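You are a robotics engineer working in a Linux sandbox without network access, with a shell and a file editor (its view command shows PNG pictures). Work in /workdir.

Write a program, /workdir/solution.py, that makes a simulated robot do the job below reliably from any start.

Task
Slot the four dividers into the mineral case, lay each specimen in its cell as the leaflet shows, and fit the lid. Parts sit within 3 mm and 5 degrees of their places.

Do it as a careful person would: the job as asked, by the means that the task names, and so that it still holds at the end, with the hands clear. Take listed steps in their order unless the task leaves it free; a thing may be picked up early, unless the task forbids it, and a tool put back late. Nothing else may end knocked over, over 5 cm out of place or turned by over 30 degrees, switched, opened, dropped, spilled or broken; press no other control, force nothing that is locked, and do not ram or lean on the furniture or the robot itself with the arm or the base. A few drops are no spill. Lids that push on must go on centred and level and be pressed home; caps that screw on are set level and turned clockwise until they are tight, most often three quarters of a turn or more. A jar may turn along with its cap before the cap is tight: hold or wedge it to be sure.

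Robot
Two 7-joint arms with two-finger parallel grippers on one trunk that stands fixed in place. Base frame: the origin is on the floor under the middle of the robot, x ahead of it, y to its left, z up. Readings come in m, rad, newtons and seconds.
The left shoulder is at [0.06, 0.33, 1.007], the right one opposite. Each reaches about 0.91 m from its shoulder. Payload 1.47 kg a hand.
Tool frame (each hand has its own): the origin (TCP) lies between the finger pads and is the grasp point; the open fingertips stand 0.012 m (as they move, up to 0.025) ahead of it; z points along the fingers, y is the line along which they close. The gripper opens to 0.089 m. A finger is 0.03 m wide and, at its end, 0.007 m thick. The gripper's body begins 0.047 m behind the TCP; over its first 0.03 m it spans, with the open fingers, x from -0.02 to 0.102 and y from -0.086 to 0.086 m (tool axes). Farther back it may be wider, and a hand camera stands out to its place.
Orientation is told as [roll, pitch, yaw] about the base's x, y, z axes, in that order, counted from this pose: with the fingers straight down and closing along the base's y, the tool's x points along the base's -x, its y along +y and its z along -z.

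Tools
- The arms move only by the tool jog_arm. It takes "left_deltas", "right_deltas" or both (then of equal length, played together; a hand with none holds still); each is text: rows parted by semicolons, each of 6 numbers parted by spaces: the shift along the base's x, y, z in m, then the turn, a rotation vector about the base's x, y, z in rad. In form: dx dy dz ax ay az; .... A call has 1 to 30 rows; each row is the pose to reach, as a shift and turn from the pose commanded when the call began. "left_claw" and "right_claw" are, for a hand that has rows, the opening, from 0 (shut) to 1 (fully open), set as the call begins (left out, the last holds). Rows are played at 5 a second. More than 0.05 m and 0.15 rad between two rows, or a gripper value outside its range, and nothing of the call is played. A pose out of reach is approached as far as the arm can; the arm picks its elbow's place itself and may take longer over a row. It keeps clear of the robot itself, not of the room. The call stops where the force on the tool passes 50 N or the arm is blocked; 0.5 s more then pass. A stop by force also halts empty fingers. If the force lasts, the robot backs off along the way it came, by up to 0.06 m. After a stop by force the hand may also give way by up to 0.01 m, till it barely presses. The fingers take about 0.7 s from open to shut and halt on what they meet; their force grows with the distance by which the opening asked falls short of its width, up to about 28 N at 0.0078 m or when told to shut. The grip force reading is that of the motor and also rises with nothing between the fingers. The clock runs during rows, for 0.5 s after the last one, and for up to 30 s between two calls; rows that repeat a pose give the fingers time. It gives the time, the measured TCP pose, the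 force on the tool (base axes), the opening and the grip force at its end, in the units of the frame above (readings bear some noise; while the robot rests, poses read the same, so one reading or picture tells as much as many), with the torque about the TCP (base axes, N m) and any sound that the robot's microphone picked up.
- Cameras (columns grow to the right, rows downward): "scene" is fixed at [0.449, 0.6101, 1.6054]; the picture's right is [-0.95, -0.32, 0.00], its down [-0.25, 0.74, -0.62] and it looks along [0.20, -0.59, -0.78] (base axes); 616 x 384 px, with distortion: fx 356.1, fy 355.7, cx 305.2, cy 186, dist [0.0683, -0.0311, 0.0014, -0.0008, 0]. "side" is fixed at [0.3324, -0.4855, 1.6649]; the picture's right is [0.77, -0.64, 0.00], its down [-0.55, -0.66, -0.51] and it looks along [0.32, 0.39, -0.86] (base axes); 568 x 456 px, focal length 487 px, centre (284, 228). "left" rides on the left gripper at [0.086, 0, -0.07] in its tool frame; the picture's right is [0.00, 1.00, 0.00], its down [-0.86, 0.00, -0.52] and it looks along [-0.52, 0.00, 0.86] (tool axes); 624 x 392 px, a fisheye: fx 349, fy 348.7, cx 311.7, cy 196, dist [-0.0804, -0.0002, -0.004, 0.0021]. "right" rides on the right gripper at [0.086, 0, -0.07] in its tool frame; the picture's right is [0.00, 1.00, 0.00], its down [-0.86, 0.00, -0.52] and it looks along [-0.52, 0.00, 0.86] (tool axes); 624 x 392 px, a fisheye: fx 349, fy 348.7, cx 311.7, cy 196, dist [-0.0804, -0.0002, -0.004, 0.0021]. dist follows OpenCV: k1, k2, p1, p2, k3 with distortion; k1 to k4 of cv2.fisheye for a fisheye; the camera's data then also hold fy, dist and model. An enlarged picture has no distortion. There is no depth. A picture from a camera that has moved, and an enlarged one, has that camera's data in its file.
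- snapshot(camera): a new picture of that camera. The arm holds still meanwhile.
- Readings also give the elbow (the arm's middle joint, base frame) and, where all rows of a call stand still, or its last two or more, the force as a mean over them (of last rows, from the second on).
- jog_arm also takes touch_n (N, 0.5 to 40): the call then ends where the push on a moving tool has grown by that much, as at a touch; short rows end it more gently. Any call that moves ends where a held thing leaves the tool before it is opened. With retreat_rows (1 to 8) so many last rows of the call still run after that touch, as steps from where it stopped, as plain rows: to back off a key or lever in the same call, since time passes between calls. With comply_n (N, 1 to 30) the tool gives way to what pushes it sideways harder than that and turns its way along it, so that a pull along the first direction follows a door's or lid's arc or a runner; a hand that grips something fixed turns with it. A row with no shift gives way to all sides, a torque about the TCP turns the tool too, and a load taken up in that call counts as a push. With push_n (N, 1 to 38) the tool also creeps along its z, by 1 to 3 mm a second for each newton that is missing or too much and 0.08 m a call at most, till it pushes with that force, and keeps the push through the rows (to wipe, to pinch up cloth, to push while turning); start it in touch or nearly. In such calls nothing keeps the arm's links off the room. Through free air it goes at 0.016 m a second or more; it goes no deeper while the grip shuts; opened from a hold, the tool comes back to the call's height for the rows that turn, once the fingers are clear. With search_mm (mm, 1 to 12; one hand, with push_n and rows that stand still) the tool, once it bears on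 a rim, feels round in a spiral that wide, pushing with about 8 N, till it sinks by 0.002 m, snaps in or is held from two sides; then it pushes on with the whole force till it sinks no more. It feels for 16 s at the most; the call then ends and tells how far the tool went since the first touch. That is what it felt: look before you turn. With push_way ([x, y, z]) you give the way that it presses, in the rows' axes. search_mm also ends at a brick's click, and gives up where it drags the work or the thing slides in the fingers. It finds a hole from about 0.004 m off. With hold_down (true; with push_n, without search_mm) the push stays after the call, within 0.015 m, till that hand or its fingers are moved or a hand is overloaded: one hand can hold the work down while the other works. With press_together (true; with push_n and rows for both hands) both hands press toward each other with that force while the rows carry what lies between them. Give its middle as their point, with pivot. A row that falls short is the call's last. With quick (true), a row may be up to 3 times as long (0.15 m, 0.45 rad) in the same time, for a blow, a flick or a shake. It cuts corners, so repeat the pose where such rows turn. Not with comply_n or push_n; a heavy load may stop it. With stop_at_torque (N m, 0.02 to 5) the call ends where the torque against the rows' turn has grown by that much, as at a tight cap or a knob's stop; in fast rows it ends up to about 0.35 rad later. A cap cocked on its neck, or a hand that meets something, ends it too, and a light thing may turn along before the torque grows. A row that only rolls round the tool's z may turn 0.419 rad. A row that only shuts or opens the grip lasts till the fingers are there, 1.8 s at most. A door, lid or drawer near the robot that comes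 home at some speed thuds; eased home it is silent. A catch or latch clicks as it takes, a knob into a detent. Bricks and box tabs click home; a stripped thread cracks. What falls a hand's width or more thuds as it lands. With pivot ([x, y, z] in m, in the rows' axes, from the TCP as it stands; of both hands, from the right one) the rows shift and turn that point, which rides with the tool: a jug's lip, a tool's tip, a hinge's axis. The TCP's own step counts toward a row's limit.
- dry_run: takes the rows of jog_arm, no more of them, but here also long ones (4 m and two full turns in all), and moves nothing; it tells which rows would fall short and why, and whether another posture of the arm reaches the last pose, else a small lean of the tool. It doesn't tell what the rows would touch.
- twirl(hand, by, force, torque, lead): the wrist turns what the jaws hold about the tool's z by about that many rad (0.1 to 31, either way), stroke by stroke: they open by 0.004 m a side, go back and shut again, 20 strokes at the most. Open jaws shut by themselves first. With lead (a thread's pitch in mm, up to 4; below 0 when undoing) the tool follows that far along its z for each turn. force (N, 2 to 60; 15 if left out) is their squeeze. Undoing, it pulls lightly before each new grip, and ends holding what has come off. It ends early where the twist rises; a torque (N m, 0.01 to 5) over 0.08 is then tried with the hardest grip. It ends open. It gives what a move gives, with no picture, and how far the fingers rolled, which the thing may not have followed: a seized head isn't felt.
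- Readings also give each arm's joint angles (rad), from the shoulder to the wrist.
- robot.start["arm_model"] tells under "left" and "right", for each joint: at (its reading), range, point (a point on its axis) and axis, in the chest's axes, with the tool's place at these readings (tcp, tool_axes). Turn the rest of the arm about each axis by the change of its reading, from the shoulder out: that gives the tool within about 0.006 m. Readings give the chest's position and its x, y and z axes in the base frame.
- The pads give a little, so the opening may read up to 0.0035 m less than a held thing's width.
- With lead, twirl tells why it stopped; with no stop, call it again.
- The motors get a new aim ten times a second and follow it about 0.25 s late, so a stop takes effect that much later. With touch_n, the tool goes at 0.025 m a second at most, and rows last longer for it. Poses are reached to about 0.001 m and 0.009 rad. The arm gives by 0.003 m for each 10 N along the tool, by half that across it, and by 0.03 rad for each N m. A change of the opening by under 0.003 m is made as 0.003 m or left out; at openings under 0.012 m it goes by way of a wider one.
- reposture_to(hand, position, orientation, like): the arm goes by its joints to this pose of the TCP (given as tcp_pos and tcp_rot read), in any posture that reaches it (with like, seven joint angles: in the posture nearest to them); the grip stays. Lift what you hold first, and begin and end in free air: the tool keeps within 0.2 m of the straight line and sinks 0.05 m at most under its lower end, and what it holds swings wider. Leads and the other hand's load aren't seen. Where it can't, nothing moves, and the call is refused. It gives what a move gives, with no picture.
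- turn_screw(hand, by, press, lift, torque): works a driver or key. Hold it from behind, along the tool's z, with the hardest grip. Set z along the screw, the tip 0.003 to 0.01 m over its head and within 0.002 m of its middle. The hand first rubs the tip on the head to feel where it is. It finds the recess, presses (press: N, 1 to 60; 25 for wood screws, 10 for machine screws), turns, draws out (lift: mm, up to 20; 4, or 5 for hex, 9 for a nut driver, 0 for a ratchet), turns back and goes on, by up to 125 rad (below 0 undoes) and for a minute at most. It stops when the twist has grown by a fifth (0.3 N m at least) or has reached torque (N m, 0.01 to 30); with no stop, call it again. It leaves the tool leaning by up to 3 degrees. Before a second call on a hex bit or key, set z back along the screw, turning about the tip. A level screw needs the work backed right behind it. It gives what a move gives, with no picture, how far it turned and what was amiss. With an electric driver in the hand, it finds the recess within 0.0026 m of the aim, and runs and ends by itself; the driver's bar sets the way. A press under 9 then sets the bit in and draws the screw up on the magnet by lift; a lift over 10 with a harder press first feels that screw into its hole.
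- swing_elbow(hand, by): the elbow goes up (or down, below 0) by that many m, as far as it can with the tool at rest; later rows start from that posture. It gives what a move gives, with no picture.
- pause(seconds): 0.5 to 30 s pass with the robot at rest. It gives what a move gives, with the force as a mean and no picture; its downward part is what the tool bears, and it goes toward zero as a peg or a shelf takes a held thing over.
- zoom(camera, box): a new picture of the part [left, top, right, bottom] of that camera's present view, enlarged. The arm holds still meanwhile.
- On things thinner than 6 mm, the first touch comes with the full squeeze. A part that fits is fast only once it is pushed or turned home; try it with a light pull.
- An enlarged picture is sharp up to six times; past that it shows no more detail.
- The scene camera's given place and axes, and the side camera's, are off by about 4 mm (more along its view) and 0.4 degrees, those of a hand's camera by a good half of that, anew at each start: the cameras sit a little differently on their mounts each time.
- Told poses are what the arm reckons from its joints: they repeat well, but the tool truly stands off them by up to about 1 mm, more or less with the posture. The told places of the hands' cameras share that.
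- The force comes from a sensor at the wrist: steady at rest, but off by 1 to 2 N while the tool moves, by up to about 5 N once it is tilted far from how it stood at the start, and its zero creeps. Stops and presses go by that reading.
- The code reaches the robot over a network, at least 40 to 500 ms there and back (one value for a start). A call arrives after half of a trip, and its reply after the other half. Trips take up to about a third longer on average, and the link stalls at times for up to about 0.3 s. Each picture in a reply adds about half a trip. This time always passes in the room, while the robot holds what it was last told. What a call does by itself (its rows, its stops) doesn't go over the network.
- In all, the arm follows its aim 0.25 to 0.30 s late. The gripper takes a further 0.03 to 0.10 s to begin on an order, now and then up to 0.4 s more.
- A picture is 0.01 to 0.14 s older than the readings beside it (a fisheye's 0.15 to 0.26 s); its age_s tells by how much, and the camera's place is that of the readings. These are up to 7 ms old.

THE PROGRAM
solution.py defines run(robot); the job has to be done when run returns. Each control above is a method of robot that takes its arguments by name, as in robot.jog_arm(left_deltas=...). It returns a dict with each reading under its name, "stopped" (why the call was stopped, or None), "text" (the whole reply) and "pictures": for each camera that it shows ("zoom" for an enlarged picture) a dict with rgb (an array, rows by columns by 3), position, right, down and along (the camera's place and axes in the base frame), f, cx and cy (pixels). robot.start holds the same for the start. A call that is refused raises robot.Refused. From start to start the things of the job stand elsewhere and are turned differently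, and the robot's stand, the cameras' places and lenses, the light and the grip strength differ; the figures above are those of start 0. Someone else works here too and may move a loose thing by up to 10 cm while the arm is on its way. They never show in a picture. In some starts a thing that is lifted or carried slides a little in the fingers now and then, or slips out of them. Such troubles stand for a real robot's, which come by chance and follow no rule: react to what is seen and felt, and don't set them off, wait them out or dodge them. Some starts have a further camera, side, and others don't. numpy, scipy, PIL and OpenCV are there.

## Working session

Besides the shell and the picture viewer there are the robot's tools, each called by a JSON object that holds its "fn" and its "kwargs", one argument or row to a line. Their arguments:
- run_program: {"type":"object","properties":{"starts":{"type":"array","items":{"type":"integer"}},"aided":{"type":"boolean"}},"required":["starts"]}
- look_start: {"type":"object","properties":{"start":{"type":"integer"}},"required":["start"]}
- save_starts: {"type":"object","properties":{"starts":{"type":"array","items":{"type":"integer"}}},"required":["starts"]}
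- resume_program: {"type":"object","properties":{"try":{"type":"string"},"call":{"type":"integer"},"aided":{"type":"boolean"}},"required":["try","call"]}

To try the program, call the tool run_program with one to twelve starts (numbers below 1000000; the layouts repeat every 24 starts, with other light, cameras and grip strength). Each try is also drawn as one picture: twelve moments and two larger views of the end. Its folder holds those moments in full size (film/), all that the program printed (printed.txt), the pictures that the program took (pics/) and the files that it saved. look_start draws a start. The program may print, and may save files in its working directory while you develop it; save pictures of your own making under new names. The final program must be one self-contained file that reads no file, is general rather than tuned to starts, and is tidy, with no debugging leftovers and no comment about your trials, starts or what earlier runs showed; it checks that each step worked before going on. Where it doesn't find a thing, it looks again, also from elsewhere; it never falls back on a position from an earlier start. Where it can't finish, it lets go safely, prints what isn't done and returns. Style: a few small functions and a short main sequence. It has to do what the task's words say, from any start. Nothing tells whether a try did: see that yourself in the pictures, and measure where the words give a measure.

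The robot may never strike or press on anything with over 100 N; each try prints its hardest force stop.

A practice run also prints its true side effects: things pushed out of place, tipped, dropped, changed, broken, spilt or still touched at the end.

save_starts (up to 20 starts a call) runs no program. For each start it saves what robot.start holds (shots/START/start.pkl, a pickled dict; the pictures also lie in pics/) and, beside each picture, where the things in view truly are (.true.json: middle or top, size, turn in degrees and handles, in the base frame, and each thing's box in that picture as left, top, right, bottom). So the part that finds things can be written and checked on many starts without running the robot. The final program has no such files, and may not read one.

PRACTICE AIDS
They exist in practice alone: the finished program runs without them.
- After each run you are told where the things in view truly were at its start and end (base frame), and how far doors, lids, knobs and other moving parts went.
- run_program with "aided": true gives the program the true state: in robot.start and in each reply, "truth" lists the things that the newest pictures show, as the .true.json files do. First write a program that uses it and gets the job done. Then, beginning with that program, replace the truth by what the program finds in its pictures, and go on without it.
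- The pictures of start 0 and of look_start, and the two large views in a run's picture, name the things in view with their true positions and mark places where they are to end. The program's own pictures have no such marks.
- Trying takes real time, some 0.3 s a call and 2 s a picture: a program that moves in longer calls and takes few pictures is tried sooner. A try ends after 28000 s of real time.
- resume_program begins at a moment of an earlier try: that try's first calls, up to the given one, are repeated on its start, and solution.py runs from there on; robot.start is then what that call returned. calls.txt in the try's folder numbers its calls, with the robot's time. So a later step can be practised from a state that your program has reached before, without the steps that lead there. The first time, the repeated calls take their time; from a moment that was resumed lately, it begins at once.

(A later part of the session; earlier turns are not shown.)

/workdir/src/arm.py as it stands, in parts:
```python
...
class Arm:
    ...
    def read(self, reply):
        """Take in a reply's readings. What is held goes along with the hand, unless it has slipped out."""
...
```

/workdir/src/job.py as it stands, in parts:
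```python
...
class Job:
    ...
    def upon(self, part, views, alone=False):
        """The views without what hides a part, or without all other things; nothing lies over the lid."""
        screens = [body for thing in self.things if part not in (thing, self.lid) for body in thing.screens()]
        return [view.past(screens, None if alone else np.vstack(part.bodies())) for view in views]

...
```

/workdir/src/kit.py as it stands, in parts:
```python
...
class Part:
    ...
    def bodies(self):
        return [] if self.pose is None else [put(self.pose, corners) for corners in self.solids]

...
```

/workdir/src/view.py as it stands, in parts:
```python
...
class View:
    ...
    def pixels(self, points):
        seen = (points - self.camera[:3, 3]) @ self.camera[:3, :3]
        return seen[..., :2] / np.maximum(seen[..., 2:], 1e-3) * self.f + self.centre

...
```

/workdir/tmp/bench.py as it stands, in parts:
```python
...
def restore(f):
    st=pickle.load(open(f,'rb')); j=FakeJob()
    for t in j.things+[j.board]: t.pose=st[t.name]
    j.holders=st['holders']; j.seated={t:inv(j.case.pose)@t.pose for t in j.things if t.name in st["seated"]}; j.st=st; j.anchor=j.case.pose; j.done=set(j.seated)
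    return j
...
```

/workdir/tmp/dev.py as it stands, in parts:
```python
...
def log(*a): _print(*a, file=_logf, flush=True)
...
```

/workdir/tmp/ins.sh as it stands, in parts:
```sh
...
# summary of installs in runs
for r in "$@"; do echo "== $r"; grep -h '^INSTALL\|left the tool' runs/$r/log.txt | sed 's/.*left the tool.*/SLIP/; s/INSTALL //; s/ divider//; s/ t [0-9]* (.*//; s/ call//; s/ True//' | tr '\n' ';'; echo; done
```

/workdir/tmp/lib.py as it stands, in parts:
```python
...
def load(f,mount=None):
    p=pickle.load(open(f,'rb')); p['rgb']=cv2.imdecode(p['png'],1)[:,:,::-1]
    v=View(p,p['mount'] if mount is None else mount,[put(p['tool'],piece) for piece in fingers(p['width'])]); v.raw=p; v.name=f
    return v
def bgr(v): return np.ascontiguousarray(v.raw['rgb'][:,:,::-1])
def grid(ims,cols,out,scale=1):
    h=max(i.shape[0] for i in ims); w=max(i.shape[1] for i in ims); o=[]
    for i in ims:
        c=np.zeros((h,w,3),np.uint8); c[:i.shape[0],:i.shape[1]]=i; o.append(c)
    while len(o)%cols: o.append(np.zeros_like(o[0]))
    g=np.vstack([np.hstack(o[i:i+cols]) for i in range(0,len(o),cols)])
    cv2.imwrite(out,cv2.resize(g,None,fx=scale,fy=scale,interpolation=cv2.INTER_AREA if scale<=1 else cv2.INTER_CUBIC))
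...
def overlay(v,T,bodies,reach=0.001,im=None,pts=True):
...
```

```bash
cd /workdir; cat > tmp/hl.sh <<'E'
#!/bin/bash
# high-level log: hl.sh RUN FROM_PATTERN N
awk -v p="$2" '$0~p{f=1} f' /workdir/runs/$1/log.txt | grep -v '^   c\|^  best\|^  fit\|^  aim off\|^  refine [^c]\|^SWEEP' | grep -v '^  refine case.*support 0.[5-9].* d \[ *-\?[01]\.[0-9]* *-\?[01]\.' | sed 's/ divider//; s/  */ /g; s/\[ /[/g; s/ ([0-9]*s)//' | cut -c1-170 | head -${3:-60}
E
chmod +x tmp/hl.sh; tmp/hl.sh 023_start22 "DROP rhod" 70
```

```text
DROP rhodonite 0.8181074514243442 [607.7 78.8 813.2] yaw -0.2 tilt 0.5
CARRY rhodonite off [-5.2 -18.8 -0. ] mm [-0.1 0.5 0.1] deg
MEASURE rhodonite False [614.3 103.2 767. ] yaw -0.2 tilt 0.5 TRUE [0.61, 0.041, 0.766] yaw 185.0 tilt 174 off [-5.2 -18.8 -0. ] mm [-0.1 0.5 0.1] deg
MEASURE rhodonite True [610.4 41.2 766.6] yaw -4.4 tilt 173.8 TRUE [0.61, 0.041, 0.766] yaw 185.0 tilt 174 off [-9. -81.5 -0.4] mm [-173.7 -7.2 -0.3] deg
ROUTE rhodonite right REST [0.557 -0.115 0.766] cost 7.1 w 36.3+15.5 take [0.01 -0.03 -0.26] hold [0.09 -0.07 0.64]
 feel 3N left 0.6
TAKE rhodonite False width 52.0 (36.3)
 refine case [676.1 56.4 748. ] yaw -0.2 tilt 0.0 support 0.85 d [-0.4 2. -0. ] [-0. 0. 0.1]
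MEASURE sulphur True [679.6 55.7 767. ] yaw 0.4 tilt 0.2 TRUE [0.679, 0.056, 0.767] yaw 1.0 tilt 0 off [0.4 -0.6 0. ] mm [0.1 -0.1 0.6] deg
CARRY rhodonite off [-9.4 -81.8 -0.4] mm [-173.7 -7.4 -0.2] deg
MEASURE rhodonite True [609.3 43.4 766.5] yaw -16.6 tilt 173.8 TRUE [0.609, 0.044, 0.766] yaw 182.0 tilt 174 off [-9.6 -81.5 -0.5] mm [-173.8 -3. -1.4] deg
ROUTE rhodonite right REST [0.557 -0.135 0.766] cost 8.8 w 36.4+16.6 take [-0.06 0.01 -0.24] hold [0.21 -0.06 0.66]
 feel 3N left 0.5
TAKE rhodonite True width 41.3 (36.4)
CARRY rhodonite off [-61.6 -259.6 -0. ] mm [-121.5 -19.7 0.2] deg
MEASURE rhodonite False [556.8 -134.6 767. ] yaw 0.2 tilt 123.0 TRUE [0.591, 0.014, 0.766] yaw 172.0 tilt 174
 refine case [676.3 55.8 748. ] yaw -0.2 tilt 0.0 support 0.05 d [0.4 -0.8 0. ] [0. -0. -0.1]
MEASURE rhodonite False [588. 12. 758.5] yaw 0.0 tilt 0.0 TRUE [0.591, 0.014, 0.766] yaw 172.0 tilt 174 off [-30.8 -112.9 -8.5] mm [0. 0. 0.2] deg
 refine case [676.5 55.1 748. ] yaw -0.1 tilt 0.0 support 0.04 d [0.5 -1.6 0. ] [0. 0. 0.]
MEASURE rhodonite False [600. 70. 758.5] yaw 0.0 tilt 0.0 TRUE [0.591, 0.014, 0.766] yaw 172.0 tilt 174 off [-19. -54.9 -8.5] mm [0. 0. 0.2] deg
MEASURE rhodonite False [556.8 -134.6 767. ] yaw 0.2 tilt 123.0 TRUE [0.591, 0.014, 0.766] yaw 172.0 tilt 174
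MEASURE case False [676. 56.7 748. ] yaw -0.2 tilt 0.0 TRUE [0.657, 0.006, 0.767] yaw 2.0 tilt 0
MEASURE case True [657.9 6.2 748. ] yaw 2.2 tilt 0.0 TRUE [0.657, 0.006, 0.767] yaw 2.0 tilt 0
MEASURE rhodonite False [556.8 -134.6 767. ] yaw 0.2 tilt 123.0 TRUE [0.591, 0.014, 0.766] yaw 172.0 tilt 174
MEASURE rhodonite True [591.4 13.9 766.6] yaw -28.6 tilt 174.1 TRUE [0.591, 0.014, 0.766] yaw 172.0 tilt 174 off [-8.9 -57.7 -0.4] mm [-173.7 15.2 -2.4] deg
ROUTE rhodonite left REST [0.636 0.185 0.766] cost 6.9 w 36.8+23.4 take [-0.07 -0.16 -0.24] hold [0.5 -0.21 0.59]
 feel 3N left 0.7
TAKE rhodonite True width 39.2 (36.8)
CARRY rhodonite off [41.3 111.6 -0. ] mm [-121.1 -21.4 0.2] deg
MEASURE rhodonite False [635. 185.1 767. ] yaw 2.6 tilt 123.0 TRUE [0.619, 0.098, 0.769] yaw 261.0 tilt 134
MEASURE rhodonite False [604. 158. 758.5] yaw 0.0 tilt 0.0 TRUE [0.619, 0.098, 0.769] yaw 261.0 tilt 134
 refine case [658.3 7.2 748. ] yaw 2.1 tilt 0.0 support 0.05 d [0.6 0.9 0. ] [0. 0. -0.1]
MEASURE rhodonite False [616. 100. 758.5] yaw 0.0 tilt 0.0 TRUE [0.619, 0.098, 0.769] yaw 261.0 tilt 134 off [19. 27.3 -8.5] mm [0. 0. -2.2] deg
MEASURE rhodonite False [635. 185.1 767. ] yaw 2.6 tilt 123.0 TRUE [0.619, 0.098, 0.769] yaw 261.0 tilt 134
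MEASURE case False [657.7 6.2 748. ] yaw 2.2 tilt 0.0 TRUE [0.668, 0.099, 0.767] yaw 8.0 tilt 0
MEASURE case True [668.5 99. 748. ] yaw 7.9 tilt 0.0 TRUE [0.668, 0.099, 0.767] yaw 8.0 tilt 0
MEASURE rhodonite False [635.6 185.4 767. ] yaw 2.6 tilt 123.0 TRUE [0.619, 0.098, 0.769] yaw 261.0 tilt 134 off [35.5 21.9 0. ] mm [-122. -15.5 -3.1] deg
MEASURE rhodonite True [619.3 97.5 769.4] yaw -32.2 tilt 133.1 TRUE [0.619, 0.098, 0.769] yaw 261.0 tilt 134 off [7.8 -62.9 2.4] mm [114.9 70.1 -20. ] deg
ROUTE rhodonite right REST [0.557 -0.095 0.765] cost 2.3 w 34.8+13.7 take [1.88 -0.31 0.81] hold [2.56 0.45 -0.29]
 feel 3N left 0.6
TAKE rhodonite True width 36.5 (34.8)
CARRY rhodonite off [-80.9 -244.5 -0. ] mm [32.7 41.5 0.1] deg
MEASURE rhodonite False [556.3 -94.6 767. ] yaw 7.9 tilt 52.9 TRUE [0.595, 0.099, 0.766] yaw 225.0 tilt 174
 refine case [666.9 100.7 748. ] yaw 7.9 tilt 0.0 support 0.14 d [-1.9 1.5 -0. ] [0. 0. -0.]
MEASURE rhodonite True [596. 98.9 766.6] yaw 32.7 tilt 174.2 TRUE [0.595, 0.099, 0.766] yaw 225.0 tilt 174 off [-15.1 -58.3 -0.4] mm [-165.1 -55.8 1.9] deg
MEASURE case False [668.7 99.2 748. ] yaw 7.9 tilt 0.0 TRUE [0.659, 0.107, 0.767] yaw 10.0 tilt 0
MEASURE case False [650. 112. 748.] yaw 12.0 tilt 0.0 TRUE [0.659, 0.107, 0.767] yaw 10.0 tilt 0
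MEASURE case False [876. 172. 748.] yaw -81.0 tilt 0.0 TRUE [0.998, 0.055, 0.873] yaw 0.0 tilt 0
MEASURE case False [668.7 99.2 748. ] yaw 7.9 tilt 0.0 TRUE [0.659, 0.107, 0.767] yaw 10.0 tilt 0
MEASURE case True [659.4 106. 748. ] yaw 9.8 tilt 0.0 TRUE [0.659, 0.107, 0.767] yaw 10.0 tilt 0
ROUTE rhodonite right REST [0.557 -0.075 0.767] cost 9.7 w 30.6+24.0 take [-1.28 0.48 -0.56] hold [-1.49 -0.32 0.58]
TAKE rhodonite False width 54.7 (30.6)
CARRY rhodonite off [-15.1 -58.3 -0.4] mm [-165.1 -55.8 1.9] deg
INSTALL rhodonite False call 977 t 3007
>> Not in place: rhodonite, obsidian, calcite, lid
```

```bash
cd /workdir && tmp/hl.sh 023_start40 "DROP quartz" 60
```

```text
DROP quartz 0.9085685073014007 [766.4 -183.5 813.8] yaw -0.6 tilt 0.3
CARRY quartz off [-4.6 7.5 -0. ] mm [-0.3 -0.1 0.1] deg
MEASURE quartz True [792.6 -215.2 766.6] yaw -66.0 tilt 175.0 TRUE [0.792, -0.215, 0.766] yaw 217.0 tilt 175 off [10.1 -2.2 -0.4] mm [-166.6 -56. -4.2] deg
ROUTE quartz right REST [0.663 0.128 0.762] cost 8.2 w 32.3+3.0 take [0.1 0.29 -0.24] hold [1.16 -0.03 0.47]
 feel 3N left 15.7
 feel 3N left 15.7
TAKE quartz False width 35.5 (32.3)
MEASURE malachite True [783.5 -144. 766.9] yaw -1.3 tilt 0.4 TRUE [0.784, -0.144, 0.767] yaw -1.0 tilt 0 off [0.3 1.1 -0.1] mm [0.4 0. -0.6] deg
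CARRY quartz off [10.3 -2.2 -0.1] mm [-166.6 -55.7 -4. ] deg
MEASURE quartz True [791.9 -215.3 765.8] yaw -42.4 tilt 175.1 TRUE [0.792, -0.215, 0.766] yaw 217.0 tilt 175 off [9.8 -2.4 -1.2] mm [-166.3 -55.8 -2.6] deg
ROUTE quartz right seat cost 1181.0 w 30.1+24.0 take [-1.5 0.35 -1.05] hold [-1.46 -0.62 1.86]
 feel 2N left 10.1
RAKE quartz [775.9 -205.3 765.8] yaw -42.4 tilt 175.1
MEASURE quartz True [780.7 -207.2 766.5] yaw -45.1 tilt 175.2 TRUE [0.781, -0.207, 0.766] yaw 215.0 tilt 175 off [-1.8 5.5 -0.5] mm [-167. -54. -2.8] deg
ROUTE quartz right seat cost 1181.6 w 30.3+12.4 take [-1.51 0.34 -1.05] hold [-1.47 -0.6 1.86]
 feel 2N left 9.6
RAKE quartz [776.7 -207.2 766.5] yaw -45.1 tilt 175.2
MEASURE quartz True [781.8 -207.2 766.5] yaw -50.4 tilt 175.2 TRUE [0.782, -0.207, 0.766] yaw 214.0 tilt 175 off [-0.8 5.5 -0.5] mm [-167.6 -52.4 -3.1] deg
ROUTE quartz right seat cost 1181.6 w 30.3+23.9 take [-1.52 0.32 -1.06] hold [-1.47 -0.59 1.87]
 feel 2N left 9.2
RAKE quartz [771.8 -205.2 766.5] yaw -50.4 tilt 175.2
MEASURE quartz True [779.9 -206.9 766.2] yaw -43.3 tilt 175.3 TRUE [0.78, -0.207, 0.766] yaw 214.0 tilt 175 off [-2.9 6.3 -0.8] mm [-167.9 -51.3 -2.6] deg
ROUTE quartz right seat cost 1181.6 w 30.3+9.5 take [-1.54 0.3 -1.06] hold [-1.48 -0.59 1.87]
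 feel 2N left 9.5
RAKE quartz [771.9 -206.9 766.2] yaw -43.3 tilt 175.3
MEASURE quartz True [779.4 -206.9 766.3] yaw -44.3 tilt 175.2 TRUE [0.779, -0.207, 0.766] yaw 213.0 tilt 175 off [-3.4 5.8 -0.7] mm [-168.2 -50.2 -2.7] deg
ROUTE quartz right seat cost 1181.3 w 30.3+18.8 take [-1.55 0.29 -1.07] hold [-1.48 -0.59 1.87]
 feel 2N left 9.9
RAKE quartz [777.4 -206.9 766.3] yaw -44.3 tilt 175.2
MEASURE quartz True [778.9 -207.1 766.2] yaw -45.1 tilt 175.1 TRUE [0.779, -0.207, 0.766] yaw 212.0 tilt 175 off [-3.3 5.8 -0.8] mm [-168.3 -49.5 -2.9] deg
ROUTE quartz right seat cost 1181.2 w 30.4+22.3 take [-1.55 0.29 -1.07] hold [-1.48 -0.57 1.87]
 feel 2N left 9.6
RAKE quartz [776.9 -207.1 766.2] yaw -45.1 tilt 175.1
MEASURE quartz True [779.9 -207. 766.9] yaw -48.5 tilt 175.1 TRUE [0.78, -0.207, 0.766] yaw 212.0 tilt 175 off [-2.6 6. -0.1] mm [-168.6 -48.5 -3.1] deg
ROUTE quartz right seat cost 1180.8 w 30.2+23.2 take [-1.58 0.26 -1.08] hold [-1.46 -0.61 1.86]
 feel 2N left 9.1
RAKE quartz [771.9 -207. 766.9] yaw -48.5 tilt 175.1
MEASURE quartz True [779.8 -206.9 766.6] yaw -47.1 tilt 175.2 TRUE [0.78, -0.207, 0.766] yaw 211.0 tilt 175 off [-2.7 5.9 -0.4] mm [-169.1 -47.3 -2.9] deg
ROUTE quartz right seat cost 1181.3 w 30.2+20.5 take [-1.6 0.24 -1.08] hold [-1.46 -0.61 1.86]
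 feel 2N left 8.4
RAKE quartz [771.8 -206.9 766.6] yaw -47.1 tilt 175.2
MEASURE quartz True [780.7 -206.7 766.6] yaw -49.2 tilt 175.1 TRUE [0.781, -0.207, 0.766] yaw 210.0 tilt 175 off [-1.7 6. -0.4] mm [-169.6 -45.3 -3.1] deg
ROUTE quartz right seat cost 1182.0 w 32.0+19.9 take [-1.14 0.21 -1.09] hold [-0.97 -0.63 1.85]
 feel 2N left 9.1
RAKE quartz [776.7 -206.7 766.6] yaw -49.2 tilt 175.1
MEASURE quartz True [781.5 -206.9 767.1] yaw -54.2 tilt 175.0 TRUE [0.781, -0.207, 0.766] yaw 209.0 tilt 175 off [-1.1 5.7 0.1] mm [-169.7 -44.8 -3.4] deg
ROUTE quartz right seat cost 1181.2 w 30.4+17.9 take [-1.61 0.23 -1.08] hold [-1.47 -0.58 1.87]
 feel 2N left 8.6
RAKE quartz [777.5 -212.9 767.1] yaw -54.2 tilt 175.0
MEASURE quartz True [782.2 -208.4 766.5] yaw -47.7 tilt 175.4 TRUE [0.782, -0.208, 0.766] yaw 209.0 tilt 175 off [-0.1 4.6 -0.5] mm [-169.9 -44.8 -2.8] deg
ROUTE quartz right seat cost 1181.9 w 30.1+11.5 take [-1.63 0.2 -1.09] hold [-1.46 -0.63 1.86]
 feel 2N left 9.6
RAKE quartz [776.2 -206.4 766.5] yaw -47.7 tilt 175.4
MEASURE quartz True [781.7 -208.2 766.8] yaw -51.1 tilt 175.2 TRUE [0.781, -0.208, 0.766] yaw 208.0 tilt 175 off [-0.9 5.1 -0.2] mm [-170.4 -42.6 -3.1] deg
ROUTE quartz right seat cost 1181.4 w 30.2+13.9 take [-1.65 0.18 -1.09] hold [-1.47 -0.61 1.86]
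 feel 2N left 9.3
RAKE quartz [777.7 -206.2 766.8] yaw -51.1 tilt 175.2
MEASURE quartz True [783.3 -207.8 766.8] yaw -51.8 tilt 175.0 TRUE [0.783, -0.208, 0.766] yaw 206.0 tilt 175 off [0.8 5.3 -0.2] mm [-170.8 -40.3 -3.3] deg
ROUTE quartz right seat cost 1181.7 w 31.6+22.5 take [-1.16 0.19 -1.09] hold [-1. -0.56 1.87]
 feel 2N left 8.0
```

```bash
cd /workdir && for r in 21 23 24 25 26 27; do echo "=== $r"; grep -h '^INSTALL\|^DROP\|^SHIFT\|left the tool' runs/023_start$r/log.txt | sed 's/.*left the tool.*/SLIP/; s/INSTALL //; s/ divider//; s/ t [0-9]* (.*//; s/ call//; s/ True//; s/\(DROP [a-z ]*\) .*/\1/; s/\(SHIFT [a-z ]*\) .*/\1/' | tr '\n' ';'; echo; done; grep -h '^TAKE.*True' runs/022*/log.txt | awk '{gsub(/[()]/,""); n=NF; print substr($2,1,4), $(n-2)-$(n-1)}' | grep -v "^far\|^near\|^left\|^righ" | awk '{printf "%s %.1f\n",$1=="lid"?"lid":"stone",$2}' | sort -k1,1 -k2,2n | uniq -c | tr '\n' ';' | sed 's/  */ /g'
```

```text
=== 21
SHIFT case;far long 127;near long 163;left short 203;SHIFT right short;DROP right short;right short 281;jasper 332;malachite 366;quartz 399;sodalite 452;sulphur 507;amethyst 540;rhodonite 605;DROP obsidian;obsidian 825;DROP calcite;calcite 898;far long 907;near long 916;left short 925;right short 994;jasper 1002;malachite 1011;quartz 1019;sodalite 1027;sulphur 1035;amethyst False 1347;
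=== 23
DROP far long;SLIP;far long 141;near long 178;left short 211;right short 246;jasper 276;SHIFT malachite;malachite 318;SHIFT case;quartz 374;DROP sodalite;sodalite False 697;
=== 24
SHIFT far long;far long 99;DROP near long;near long 210;left short 246;right short 287;jasper 337;DROP malachite;malachite False 644;
=== 25
far long 77;near long 214;DROP left short;left short 290;right short 330;jasper 358;DROP malachite;malachite False 611;
=== 26
DROP far long;far long 110;SHIFT case;near long 201;left short 238;right short 276;jasper 331;malachite 364;DROP quartz;quartz 438;sodalite 486;DROP sulphur;sulphur False 773;
=== 27
DROP far long;far long 109;near long 149;left short 200;right short 232;jasper 261;SHIFT case;malachite 340;quartz 368;SHIFT sodalite;DROP sodalite;sodalite 475;sulphur 531;amethyst 560;rhodonite 589;obsidian 620;DROP calcite;calcite False 1021;
 1 lid 0.0; 6 lid 0.1; 6 lid 0.5; 3 stone -0.8; 1 stone -0.7; 5 stone -0.6; 6 stone -0.5; 11 stone -0.4; 10 stone -0.3; 23 stone -0.2; 11 stone -0.1; 10 stone 0.0; 6 stone 0.1; 3 stone 0.2; 1 stone 0.4;
```

```bash
cd /workdir && tmp/hl.sh 023_start23 "DROP sodal" 45; echo; tmp/hl.sh 023_start27 "DROP calcite" 50
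```

```text
DROP sodalite 0.7303946854033133 [678.1 -98.9 813.4] yaw -1.5 tilt 0.2
CARRY sodalite off [0.1 -97.6 -0. ] mm [0.1 0.1 -1.9] deg
MEASURE sodalite True [667.3 -97.4 766.7] yaw 26.3 tilt 0.4 TRUE [0.668, -0.097, 0.767] yaw 26.0 tilt 0 off [-10.8 -121. -0.3] mm [-0.3 -0.2 26.1] deg
ROUTE sodalite right seat cost 3.3 w 34.0+17.9 take [-0.01 0.06 0.04] hold [-0.47 0.07 0.02]
 feel 3N left 1.0
TAKE sodalite True width 37.6 (34.0)
 refine case [673.9 -48.9 748.2] yaw -0.8 tilt 0.0 support 0.83 d [-1. -4.5 0.2] [-0. -0. -1.]
SIGHT sodalite True [674.8 22.2 813.4] yaw 4.2 tilt 0.7 TRUE [0.675, 0.022, 0.813] yaw 4.0 tilt 0
 aim None
 feel 2N left 10.0
PUTDOWN
CARRY sodalite off [-120. -234.9 -1.6] mm [-0.9 -0.3 5. ] deg
MEASURE sodalite True [550.7 -212.4 758.6] yaw 17.7 tilt 0.8 TRUE [0.551, -0.212, 0.759] yaw 18.0 tilt 0
ROUTE sodalite right seat cost 2.1 w 33.6+16.6 take [-0.3 0.01 0.09] hold [-0.62 0.02 0.08]
 feel 3N left 0.9
TAKE sodalite True width 34.4 (33.6)
SIGHT sodalite False [673.8 18.2 809.3] yaw -0.2 tilt 0.6 TRUE [0.664, 0.009, 0.767] yaw 50.0 tilt 0
PUTDOWN
CARRY sodalite off [-124. -232.8 -0. ] mm [0. -1. 18.1] deg
MEASURE sodalite False [551. -212.2 767. ] yaw 17.4 tilt 1.0 TRUE [0.664, 0.009, 0.767] yaw 50.0 tilt 0
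MEASURE sodalite True [663.2 8.4 766.6] yaw 50.1 tilt 0.1 TRUE [0.664, 0.009, 0.767] yaw 50.0 tilt 0 off [-14.6 -11.1 -0.4] mm [-0. -0.1 50.9] deg
ROUTE sodalite left REST [0.555 -0.214 0.758] cost 0.4 w 32.3+21.9 take [-0.01 0.16 0.01] hold [-0.9 0.11 -0.12]
TAKE sodalite False width 54.0 (32.3)
MEASURE jasper True [737.5 20.2 767.3] yaw -2.0 tilt 0.3 TRUE [0.738, 0.02, 0.767] yaw -2.0 tilt 0 off [-0.6 1.5 0.3] mm [0.2 0.2 -1.2] deg
CARRY sodalite off [-14.6 -11.1 -0.4] mm [-0. -0.1 50.9] deg
MEASURE sodalite True [663. 8.4 766.7] yaw 50.2 tilt 0.3 TRUE [0.664, 0.009, 0.767] yaw 50.0 tilt 0 off [-14.7 -10.9 -0.3] mm [0. -0.3 51. ] deg
ROUTE sodalite left REST [0.555 -0.214 0.758] cost 0.5 w 32.3+22.2 take [-0.01 0.19 0.01] hold [-0.9 0.12 -0.14]
TAKE sodalite False width 54.0 (32.3)
CARRY sodalite off [-14.7 -10.9 -0.3] mm [0. -0.3 51. ] deg
MEASURE sodalite True [663.4 8.8 767. ] yaw 50.4 tilt 0.3 TRUE [0.664, 0.009, 0.767] yaw 50.0 tilt 0 off [-14.4 -10.9 -0. ] mm [-0. -0.3 51.2] deg
ROUTE sodalite left REST [0.555 -0.214 0.758] cost 0.5 w 32.3+21.4 take [-0.02 0.22 -0.01] hold [-0.91 0.12 -0.17]
 feel 3N left 24.5
 feel 3N left 24.5
TAKE sodalite False width 54.0 (32.3)
MEASURE jasper True [737.7 20.2 767.3] yaw -2.0 tilt 0.3 TRUE [0.738, 0.019, 0.767] yaw -2.0 tilt 0 off [-0.6 1.3 0.3] mm [0.2 0.3 -1.2] deg
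CARRY sodalite off [-14.3 -10.4 -0.1] mm [0. -0.4 51.5] deg
MEASURE sodalite True [663. 8.7 766.6] yaw 50.2 tilt 0.4 TRUE [0.664, 0.009, 0.767] yaw 50.0 tilt 0 off [-14.7 -11. -0.4] mm [0.1 -0.4 51. ] deg
ROUTE sodalite left REST [0.555 -0.214 0.758] cost 0.4 w 32.3+23.0 take [-0.02 0.15 0.01] hold [-0.91 0.1 -0.11]
TAKE sodalite False width 54.7 (32.3)
CARRY sodalite off [-14.7 -11. -0.4] mm [0.1 -0.4 51. ] deg
MEASURE sodalite True [663.7 9.6 766.7] yaw 50.3 tilt 0.4 TRUE [0.664, 0.009, 0.767] yaw 50.0 tilt 0 off [-14.4 -10.7 -0.3] mm [-0. -0.4 51.2] deg
ROUTE sodalite left REST [0.555 -0.214 0.758] cost 0.6 w 32.3+22.6 take [-0.03 0.18 0.05] hold [-0.93 0.15 -0.11]
 feel 3N left 22.8
 feel 3N left 22.4
TAKE sodalite False width 54.7 (32.3)

DROP calcite 0.608541197112816 [623.4 -238.6 813.3] yaw -6.2 tilt 0.3
CARRY calcite off [3.2 -52.5 -0. ] mm [-0. 0.2 -6.5] deg
MEASURE calcite True [665. -236.6 757.9] yaw 9.9 tilt 170.0 TRUE [0.666, -0.237, 0.757] yaw 28.0 tilt 170
ROUTE calcite right REST [0.554 -0.264 0.76 ] cost 1.8 w 34.4+21.8 take [-2.04 -0.27 -0.26] hold [-2.24 0.18 -0.13]
 refine calcite [664.9 -237.3 757.7] yaw 10.0 tilt 170.1 support 0.84 d [-0.1 -0.6 -0.2] [-0. 0.1 0. ]
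 feel 3N left 0.7
TAKE calcite True width 34.3 (34.4)
 feel 2N left 2.3
CARRY calcite off [-66.3 -101.3 -7.3] mm [-22. 139.4 -0. ] deg
MEASURE calcite True [559.6 -260.2 757.8] yaw -1.3 tilt 170.2 TRUE [0.56, -0.261, 0.757] yaw 17.0 tilt 170
ROUTE calcite right REST [0.552 0.176 0.764] cost 3.7 w 36.0+11.4 take [0.25 -0.29 -0.13] hold [0.18 1.09 0.04]
 refine calcite [559.4 -260.2 757.9] yaw -1.0 tilt 170.2 support 0.76 d [-0.2 0. 0.1] [-0. -0. 0.7]
 feel 3N left 0.8
TAKE calcite True width 35.5 (36.0)
 feel 2N left 27.0
 feel 2N left 27.2
 feel 2N left 3.0
PUTDOWN
CARRY calcite off [-59.9 -98. -9.1] mm [-24.6 168.2 0.9] deg
MEASURE calcite True [560.3 -259.8 758.1] yaw -0.6 tilt 170.2 TRUE [0.561, -0.26, 0.757] yaw 16.0 tilt 170
ROUTE calcite right REST [0.552 0.176 0.764] cost 6.0 w 36.1+17.1 take [0.11 -0.58 -0.14] hold [0.09 0.8 0.06]
 refine calcite [560. -259.9 758. ] yaw 1.6 tilt 170.1 support 0.78 d [-0.3 -0.1 -0. ] [0.2 -0. -0.3]
 feel 3N left 0.5
TAKE calcite True width 36.0 (36.1)
 feel 2N left 28.0
 feel 2N left 28.3
 feel 2N left 3.0
PUTDOWN
CARRY calcite off [-60.3 -97. -9. ] mm [-22.5 168.2 0.1] deg
MEASURE calcite True [560.7 -259.4 758.2] yaw -4.2 tilt 170.3 TRUE [0.561, -0.26, 0.757] yaw 16.0 tilt 170
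ROUTE calcite right REST [0.552 0.176 0.764] cost 2.3 w 36.1+22.3 take [0.09 -0.55 -0.11] hold [0.05 0.84 0.03]
 refine calcite [559.9 -259.8 757.6] yaw -1.4 tilt 170.3 support 0.75 d [-0.7 -0.4 -0.6] [0.2 0. 0. ]
 feel 3N left 0.3
TAKE calcite True width 36.0 (36.1)
 feel 2N left 27.0
 feel 2N left 27.4
 feel 2N left 2.5
PUTDOWN
CARRY calcite off [-59.1 -96.6 -9.3] mm [-22.6 168.7 0.4] deg
MEASURE calcite True [561.6 -259. 758. ] yaw 1.1 tilt 170.1 TRUE [0.562, -0.26, 0.757] yaw 16.0 tilt 170
ROUTE calcite right REST [0.552 0.176 0.764] cost 3.0 w 36.2+21.0 take [0.09 -0.31 -0.14] hold [0.02 1.08 0.04]
 refine calcite [561.5 -258.9 758. ] yaw 1.9 tilt 170.0 support 0.79 d [-0.1 0.1 -0. ] [0.1 -0.1 0.4]
 feel 3N left 0.4
TAKE calcite True width 36.0 (36.2)
 feel 2N left 26.2
 feel 2N left 26.2
 feel 2N left 3.3
PUTDOWN
CARRY calcite off [-57.6 -96.6 -8.8] mm [-22.4 168.2 1.3] deg
MEASURE calcite True [562.9 -258.9 757.9] yaw -4.0 tilt 170.3 TRUE [0.563, -0.259, 0.757] yaw 15.0 tilt 170
```

```bash
cd /workdir && for r in 21 22 23 24 25 26 27 40; do echo "=== $r"; grep -h '^TAKE' runs/023_start$r/log.txt | awk '{s=$0; gsub(/[()]/,""); n=NF; d=$(n-2)-$(n-1); if (d>1.2||d<-1.5) print s}' | sed 's/TAKE //; s/ width//; s/ (.s)//; s/ divider//' | tr '\n' ';' | cut -c1-600; echo; done; tmp/hl.sh 023_start25 "INSTALL far long" 60
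```

```text
=== 21
right short False 27.6 (4.0);obsidian False 60.8 (37.2);obsidian True 40.8 (37.2);obsidian False 56.4 (32.8);obsidian False 46.0 (37.1);amethyst True 30.0 (27.5);amethyst False 54.8 (35.0);amethyst False 52.8 (34.6);amethyst False 57.6 (35.1);amethyst False 42.0 (35.1);amethyst False 52.8 (34.6);amethyst False 52.8 (34.9);amethyst False 57.6 (35.1);amethyst False 52.8 (35.1);amethyst False 56.8 (35.2);amethyst False 58.4 (35.2);amethyst False 50.4 (35.1);amethyst False 50.8 (35.0);amethyst False 52.4 (35.1);amethyst False 56.8 (35.0);amethyst False 53.6 (35.2);

=== 22
rhodonite False 52.0 (36.3);rhodonite True 41.3 (36.4);rhodonite True 39.2 (36.8);rhodonite True 36.5 (34.8);rhodonite False 54.7 (30.6);

=== 23
far long False 28.1 (24.0);malachite False 50.8 (34.8);sodalite True 37.6 (34.0);sodalite False 54.0 (32.3);sodalite False 54.0 (32.3);sodalite False 54.0 (32.3);sodalite False 54.7 (32.3);sodalite False 54.7 (32.3);sodalite False 54.0 (32.3);sodalite False 54.7 (32.4);sodalite False 54.0 (32.3);sodalite False 54.7 (32.3);sodalite False 54.7 (32.3);sodalite False 54.7 (32.3);sodalite False 54.0 (32.3);sodalite False 54.0 (32.3);

=== 24
malachite True 33.5 (29.9);malachite False 55.6 (36.6);malachite False 58.9 (36.5);malachite False 59.7 (36.4);

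=== 25
malachite True 38.8 (35.3);malachite True 38.0 (34.9);malachite False 47.5 (34.9);malachite False 47.9 (34.9);malachite False 48.6 (34.9);malachite False 46.0 (34.7);malachite False 57.4 (34.9);malachite False 58.1 (34.9);malachite False 50.9 (34.9);malachite False 43.7 (34.9);malachite False 56.6 (34.9);malachite False 56.6 (34.8);malachite False 46.0 (34.9);malachite False 56.6 (34.9);malachite False 54.7 (35.0);

=== 26
far long True 8.5 (4.0);sulphur False 45.5 (34.0);sulphur False 48.8 (33.7);sulphur True 36.5 (34.0);sulphur False 47.5 (36.0);sulphur False 42.5 (35.7);sulphur False 48.5 (35.4);sulphur False 59.2 (35.5);sulphur False 45.5 (35.6);sulphur False 49.3 (36.0);sulphur False 57.5 (35.9);sulphur False 57.5 (35.6);sulphur False 49.5 (35.7);sulphur False 49.3 (35.8);sulphur False 56.5 (35.7);

=== 27
sodalite False 48.4 (33.8);sodalite True 36.7 (34.7);

=== 40
left short False 27.5 (4.0);left short True 5.3 (4.0);quartz False 35.5 (32.3);

INSTALL far long True call 77 t 246
MEASURE near long False [876. -130. 760.] yaw -90.0 tilt 0.0 TRUE [0.705, -0.045, 0.768] yaw 0.0 tilt 0
MEASURE near long False [874. -124. 760.] yaw -90.0 tilt 0.0 TRUE [0.705, -0.045, 0.768] yaw 0.0 tilt 0
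MEASURE near long True [550.2 220.6 760.4] yaw -89.8 tilt 1.5 TRUE [0.55, 0.22, 0.76] yaw 0.0 tilt 0
ROUTE near long left seat cost 0.5 w 4.0+17.8 take [-1.57 -0.03 -0.09] hold [-1.57 -0. -0.09]
 feel 3N left 0.9
TAKE near long True width 4.2 (4.0)
SIGHT near long True [645.8 -44.3 817.5] yaw -89.9 tilt 0.2 TRUE [0.645, -0.045, 0.814] yaw 0.0 tilt 0
 feel 2N left 5.9
 feel 6N left 10.9
 feel 2N left 5.5
 feel 6N left 10.5
 feel 2N left 6.2
 feel 6N left 10.8
 feel 2N left 5.6
 feel 6N left 10.5
 feel 2N left 5.6
 feel 6N left 10.6
 feel 2N left 27.9
SIGHT near long True [645.9 -44.1 818.8] yaw -89.9 tilt 0.6 TRUE [0.645, -0.045, 0.812] yaw 0.0 tilt 0
 aim None
 feel 2N left 10.5
PUTDOWN
CARRY near long off [-265.7 -93. -0.6] mm [-1.3 -0.1 -0.4] deg
MEASURE near long True [550.2 221.1 760.5] yaw -89.7 tilt 1.2 TRUE [0.55, 0.221, 0.76] yaw 0.0 tilt 0
ROUTE near long left seat cost 0.4 w 4.0+23.7 take [-1.56 -0.02 -0.13] hold [-1.56 0. -0.13]
 feel 3N left 0.7
TAKE near long True width 4.2 (4.0)
SIGHT near long True [645.5 -43.6 818.3] yaw -89.3 tilt 2.0 TRUE [0.645, -0.044, 0.814] yaw 1.0 tilt 0
 feel 2N left 25.9
 feel 2N left 34.0
 feel 2N left 33.9
 feel 2N left 31.0
 feel 2N left 8.1
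 feel 6N left 11.2
 feel 2N left 26.6
SIGHT near long True [645.5 -44.1 818.1] yaw -89.5 tilt 0.5 TRUE [0.645, -0.044, 0.812] yaw 1.0 tilt 0
 aim None
 aim None
 aim None
 aim None
 aim None
 feel 2N left 38.6
PUTDOWN
CARRY near long off [0.2 0.2 5.3] mm [-0.1 -0.4 -0.2] deg
MEASURE near long True [645.3 -44.8 768.3] yaw -89.6 tilt 0.2 TRUE [0.645, -0.045, 0.768] yaw 0.0 tilt 0 off [0.2 -0.2 -0.2] mm [0.2 0.1 0.1] deg
INSTALL near long True call 214 t 684
MEASURE left short True [769.9 -309.5 760.2] yaw -90.0 tilt 0.4 TRUE [0.77, -0.31, 0.76] yaw 0.0 tilt 0
ROUTE left short right seat cost 1.0 w 4.0+23.0 take [1.57 0.03 0.18] hold [0.01 0.18 0. ]
 feel 3N left 0.4
TAKE left short True width 4.2 (4.0)
DROP left short 0.4378368052477704 [729.6 -178.3 815.3] yaw -129.2 tilt 1.3
CARRY left short off [-45.3 144. 0. ] mm [0.9 1. 50.4] deg
MEASURE left short True [742.6 -189. 756.2] yaw -142.7 tilt 125.6 TRUE [0.743, -0.19, 0.758] yaw -53.0 tilt 136
ROUTE left short right seat cost 1280.7 w 4.0+20.2 take [0.96 1.04 -0.24] hold [-3.14 2.54 0.01]
 feel 2N left 0.4
RAKE left short [762.6 -177. 756.2] yaw -142.7 tilt 125.6
MEASURE left short True [747.6 -190.4 750.3] yaw -143.0 tilt 90.4 TRUE [0.748, -0.191, 0.75] yaw -53.0 tilt 90
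ROUTE left short right REST [0.636 0. 0.87 ] cost 14.8 w 24.0+7.3 take [-2.5 -0.01 -0. ] hold [-0. 0.01 0.79]
 feel 3N left 0.5
```

```bash
cd /workdir && grep -n -B9 'SIGHT near long' runs/023_start25/log.txt | grep -v ' t[0-9]* [lr] ' | cut -c1-170 | head -40; echo; for r in runs/02[123]*; do grep -h '^SIGHT.*divider True' $r/log.txt | sed 's/[][,]/ /g' | awk -v r=${r#runs/} '{printf "%s%.1f ", substr($2,1,1), $8-1000*$16} END{print r}'; done
```

```text
156-  aim off [-0. -0. -0.] gap 4.6 (0s)
158-   c122 look 45 sight
159-   c123 look 46 sight
160-  refine case [675.2 -44.2 748.2] yaw 0.3 tilt 0.0 support 0.90 d [0.2 0.  0.2] [-0.  -0.   0.3] (0s)
162-   c126 look 47 sight
163-  refine case [675.2 -44.4 747.3] yaw 0.0 tilt 0.1 support 0.87 d [-0.  -0.2 -0.7] [ 0.1  0.1 -0.2] (0s)
164-  best near long divider [645.8 -44.3 817.5] yaw -89.9 tilt 0.2 support 0.66 d [ 0.4 -0.2  2.8] [-0.2 -0.1 -0.3] (0s)
165:SIGHT near long divider True [645.8 -44.3 817.5] yaw -89.9 tilt 0.2 TRUE [0.645, -0.045, 0.814] yaw 0.0 tilt 0 (1s)
--
198-   c147 look 48 sight
199-   c148 look 49 sight
200-  refine case [675.4 -43.7 748.1] yaw 0.5 tilt 0.0 support 0.93 d [0.1 0.5 0.1] [-0.  -0.   0.2] (0s)
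202-   c151 look 50 sight
203-  refine case [675.4 -44.2 747.3] yaw 0.2 tilt 0.1 support 0.99 d [ 0.  -0.4 -0.7] [ 0.1  0.  -0.3] (0s)
204-  best near long divider [645.9 -44.1 818.8] yaw -89.9 tilt 0.6 support 0.56 d [0.4 0.1 3.2] [-0.8  0.  -0.3] (0s)
205:SIGHT near long divider True [645.9 -44.1 818.8] yaw -89.9 tilt 0.6 TRUE [0.645, -0.045, 0.812] yaw 0.0 tilt 0 (1s)
--
235-  aim off [ 0. -0.  0.] gap 3.5 (0s)
237-   c174 look 55 sight
238-   c175 look 56 sight
239-  refine case [675.2 -43.8 748.2] yaw 0.5 tilt 0.0 support 0.89 d [-0.2 -0.1  0.2] [-0. -0.  0.] (0s)
241-   c178 look 57 sight
242-  refine case [675.1 -43.9 747.5] yaw 0.3 tilt 0.1 support 0.88 d [-0.1 -0.1 -0.5] [ 0.1  0.1 -0.2] (0s)
243-  best near long divider [645.5 -43.6 818.3] yaw -89.3 tilt 2.0 support 0.55 d [0.8 0.2 3.5] [ 2.2  0.1 -0.1] (0s)
244:SIGHT near long divider True [645.5 -43.6 818.3] yaw -89.3 tilt 2.0 TRUE [0.645, -0.044, 0.814] yaw 1.0 tilt 0 (1s)
--
269-   c195 look 58 sight
270-   c196 look 59 sight
271-  refine case [675.2 -43.7 748.3] yaw 0.7 tilt 0.0 support 0.92 d [0.1 0.1 0.3] [-0.  -0.   0.1] (0s)
273-   c199 look 60 sight
274-  refine case [675.4 -43.9 747.3] yaw 0.4 tilt 0.1 support 0.98 d [ 0.2 -0.2 -0.7] [ 0.1  0.  -0.2] (0s)
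275-  best near long divider [645.5 -44.1 818.1] yaw -89.5 tilt 0.5 support 0.69 d [ 0.1 -0.1  2.2] [-0.7 -0.  -0.1] (0s)
276:SIGHT near long divider True [645.5 -44.1 818.1] yaw -89.5 tilt 0.5 TRUE [0.645, -0.044, 0.812] yaw 1.0 tilt 0 (1s)

f0.8 f0.4 n1.7 n0.7 n0.6 n0.2 n0.4 n0.8 n0.7 n0.7 l0.8 l-0.1 l-0.1 r0.9 r0.1 r0.2 r0.3 r0.6 021_start1
f1.3 n0.7 l0.3 l-0.1 l0.8 l-0.2 r0.5 021_start3
f0.7 n0.4 l0.0 l0.1 l0.4 l0.4 l0.3 r0.3 r1.0 021_start7
f1.0 f0.8 n-0.1 n0.6 l-0.3 r0.5 r0.4 021_start8
f1.1 n0.9 n1.3 l-0.3 r0.0 022_start12
f0.8 n1.0 n0.1 l0.4 r1.5 022_start13
f0.4 n1.4 n1.3 n0.7 n1.0 l0.1 r0.1 022_start14
f0.6 f0.2 n1.7 l0.4 r0.6 022_start15
f1.0 n0.7 l-0.1 r0.8 022_start17
f0.7 n0.7 l0.5 r1.0 022_start18
f1.4 f1.0 n0.4 l-0.9 r-0.1 022_start19
f0.9 n0.5 l-0.4 r0.6 022_start20
f0.3 n-0.1 l0.1 r0.8 r-0.5 023_start21
f0.5 n1.3 l0.0 r0.5 023_start22
f0.6 n0.5 l0.0 r0.7 023_start23
f0.4 n0.6 n0.1 l0.1 r0.3 023_start24
f0.0 n3.5 n6.8 n4.3 n6.1 l0.4 r0.6 023_start25
f0.5 f0.3 n0.2 l0.6 r0.8 023_start26
f0.1 n0.0 l-0.4 l-0.1 r0.8 023_start27
f1.1 n0.5 l0.8 r0.6 023_start40
```

```bash
cd /workdir && cat > tmp/v2.py <<'E'
exec(open('/workdir/tmp/bench.py').read())
run=sys.argv[1]; name=sys.argv[2]; ims=[]
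for n in map(int,sys.argv[3:]):
    j=restore(f'runs/{run}/state_{n:04d}.pk'); part=[t for t in j.things if t.name.startswith(name)][0]
    v=load(glob.glob(f'runs/{run}/{n:03d}_*.pkl')[0]); v=j.upon(part,[v])[0]
    im=overlay(v,part.pose,part.marks,0.001); px=v.pixels(part.bodies()[0]); lo=np.maximum(px.min(0)-40,0).astype(int); hi=(px.max(0)+40).astype(int)
    ims+=[im[lo[1]:hi[1],lo[0]:hi[0]],bgr(v)[lo[1]:hi[1],lo[0]:hi[0]]]
grid(ims,2,'tmp/v1.png',1.3)
E
python3 tmp/v2.py 023_start25 near 47 50 57
```

```text
(no output)
```

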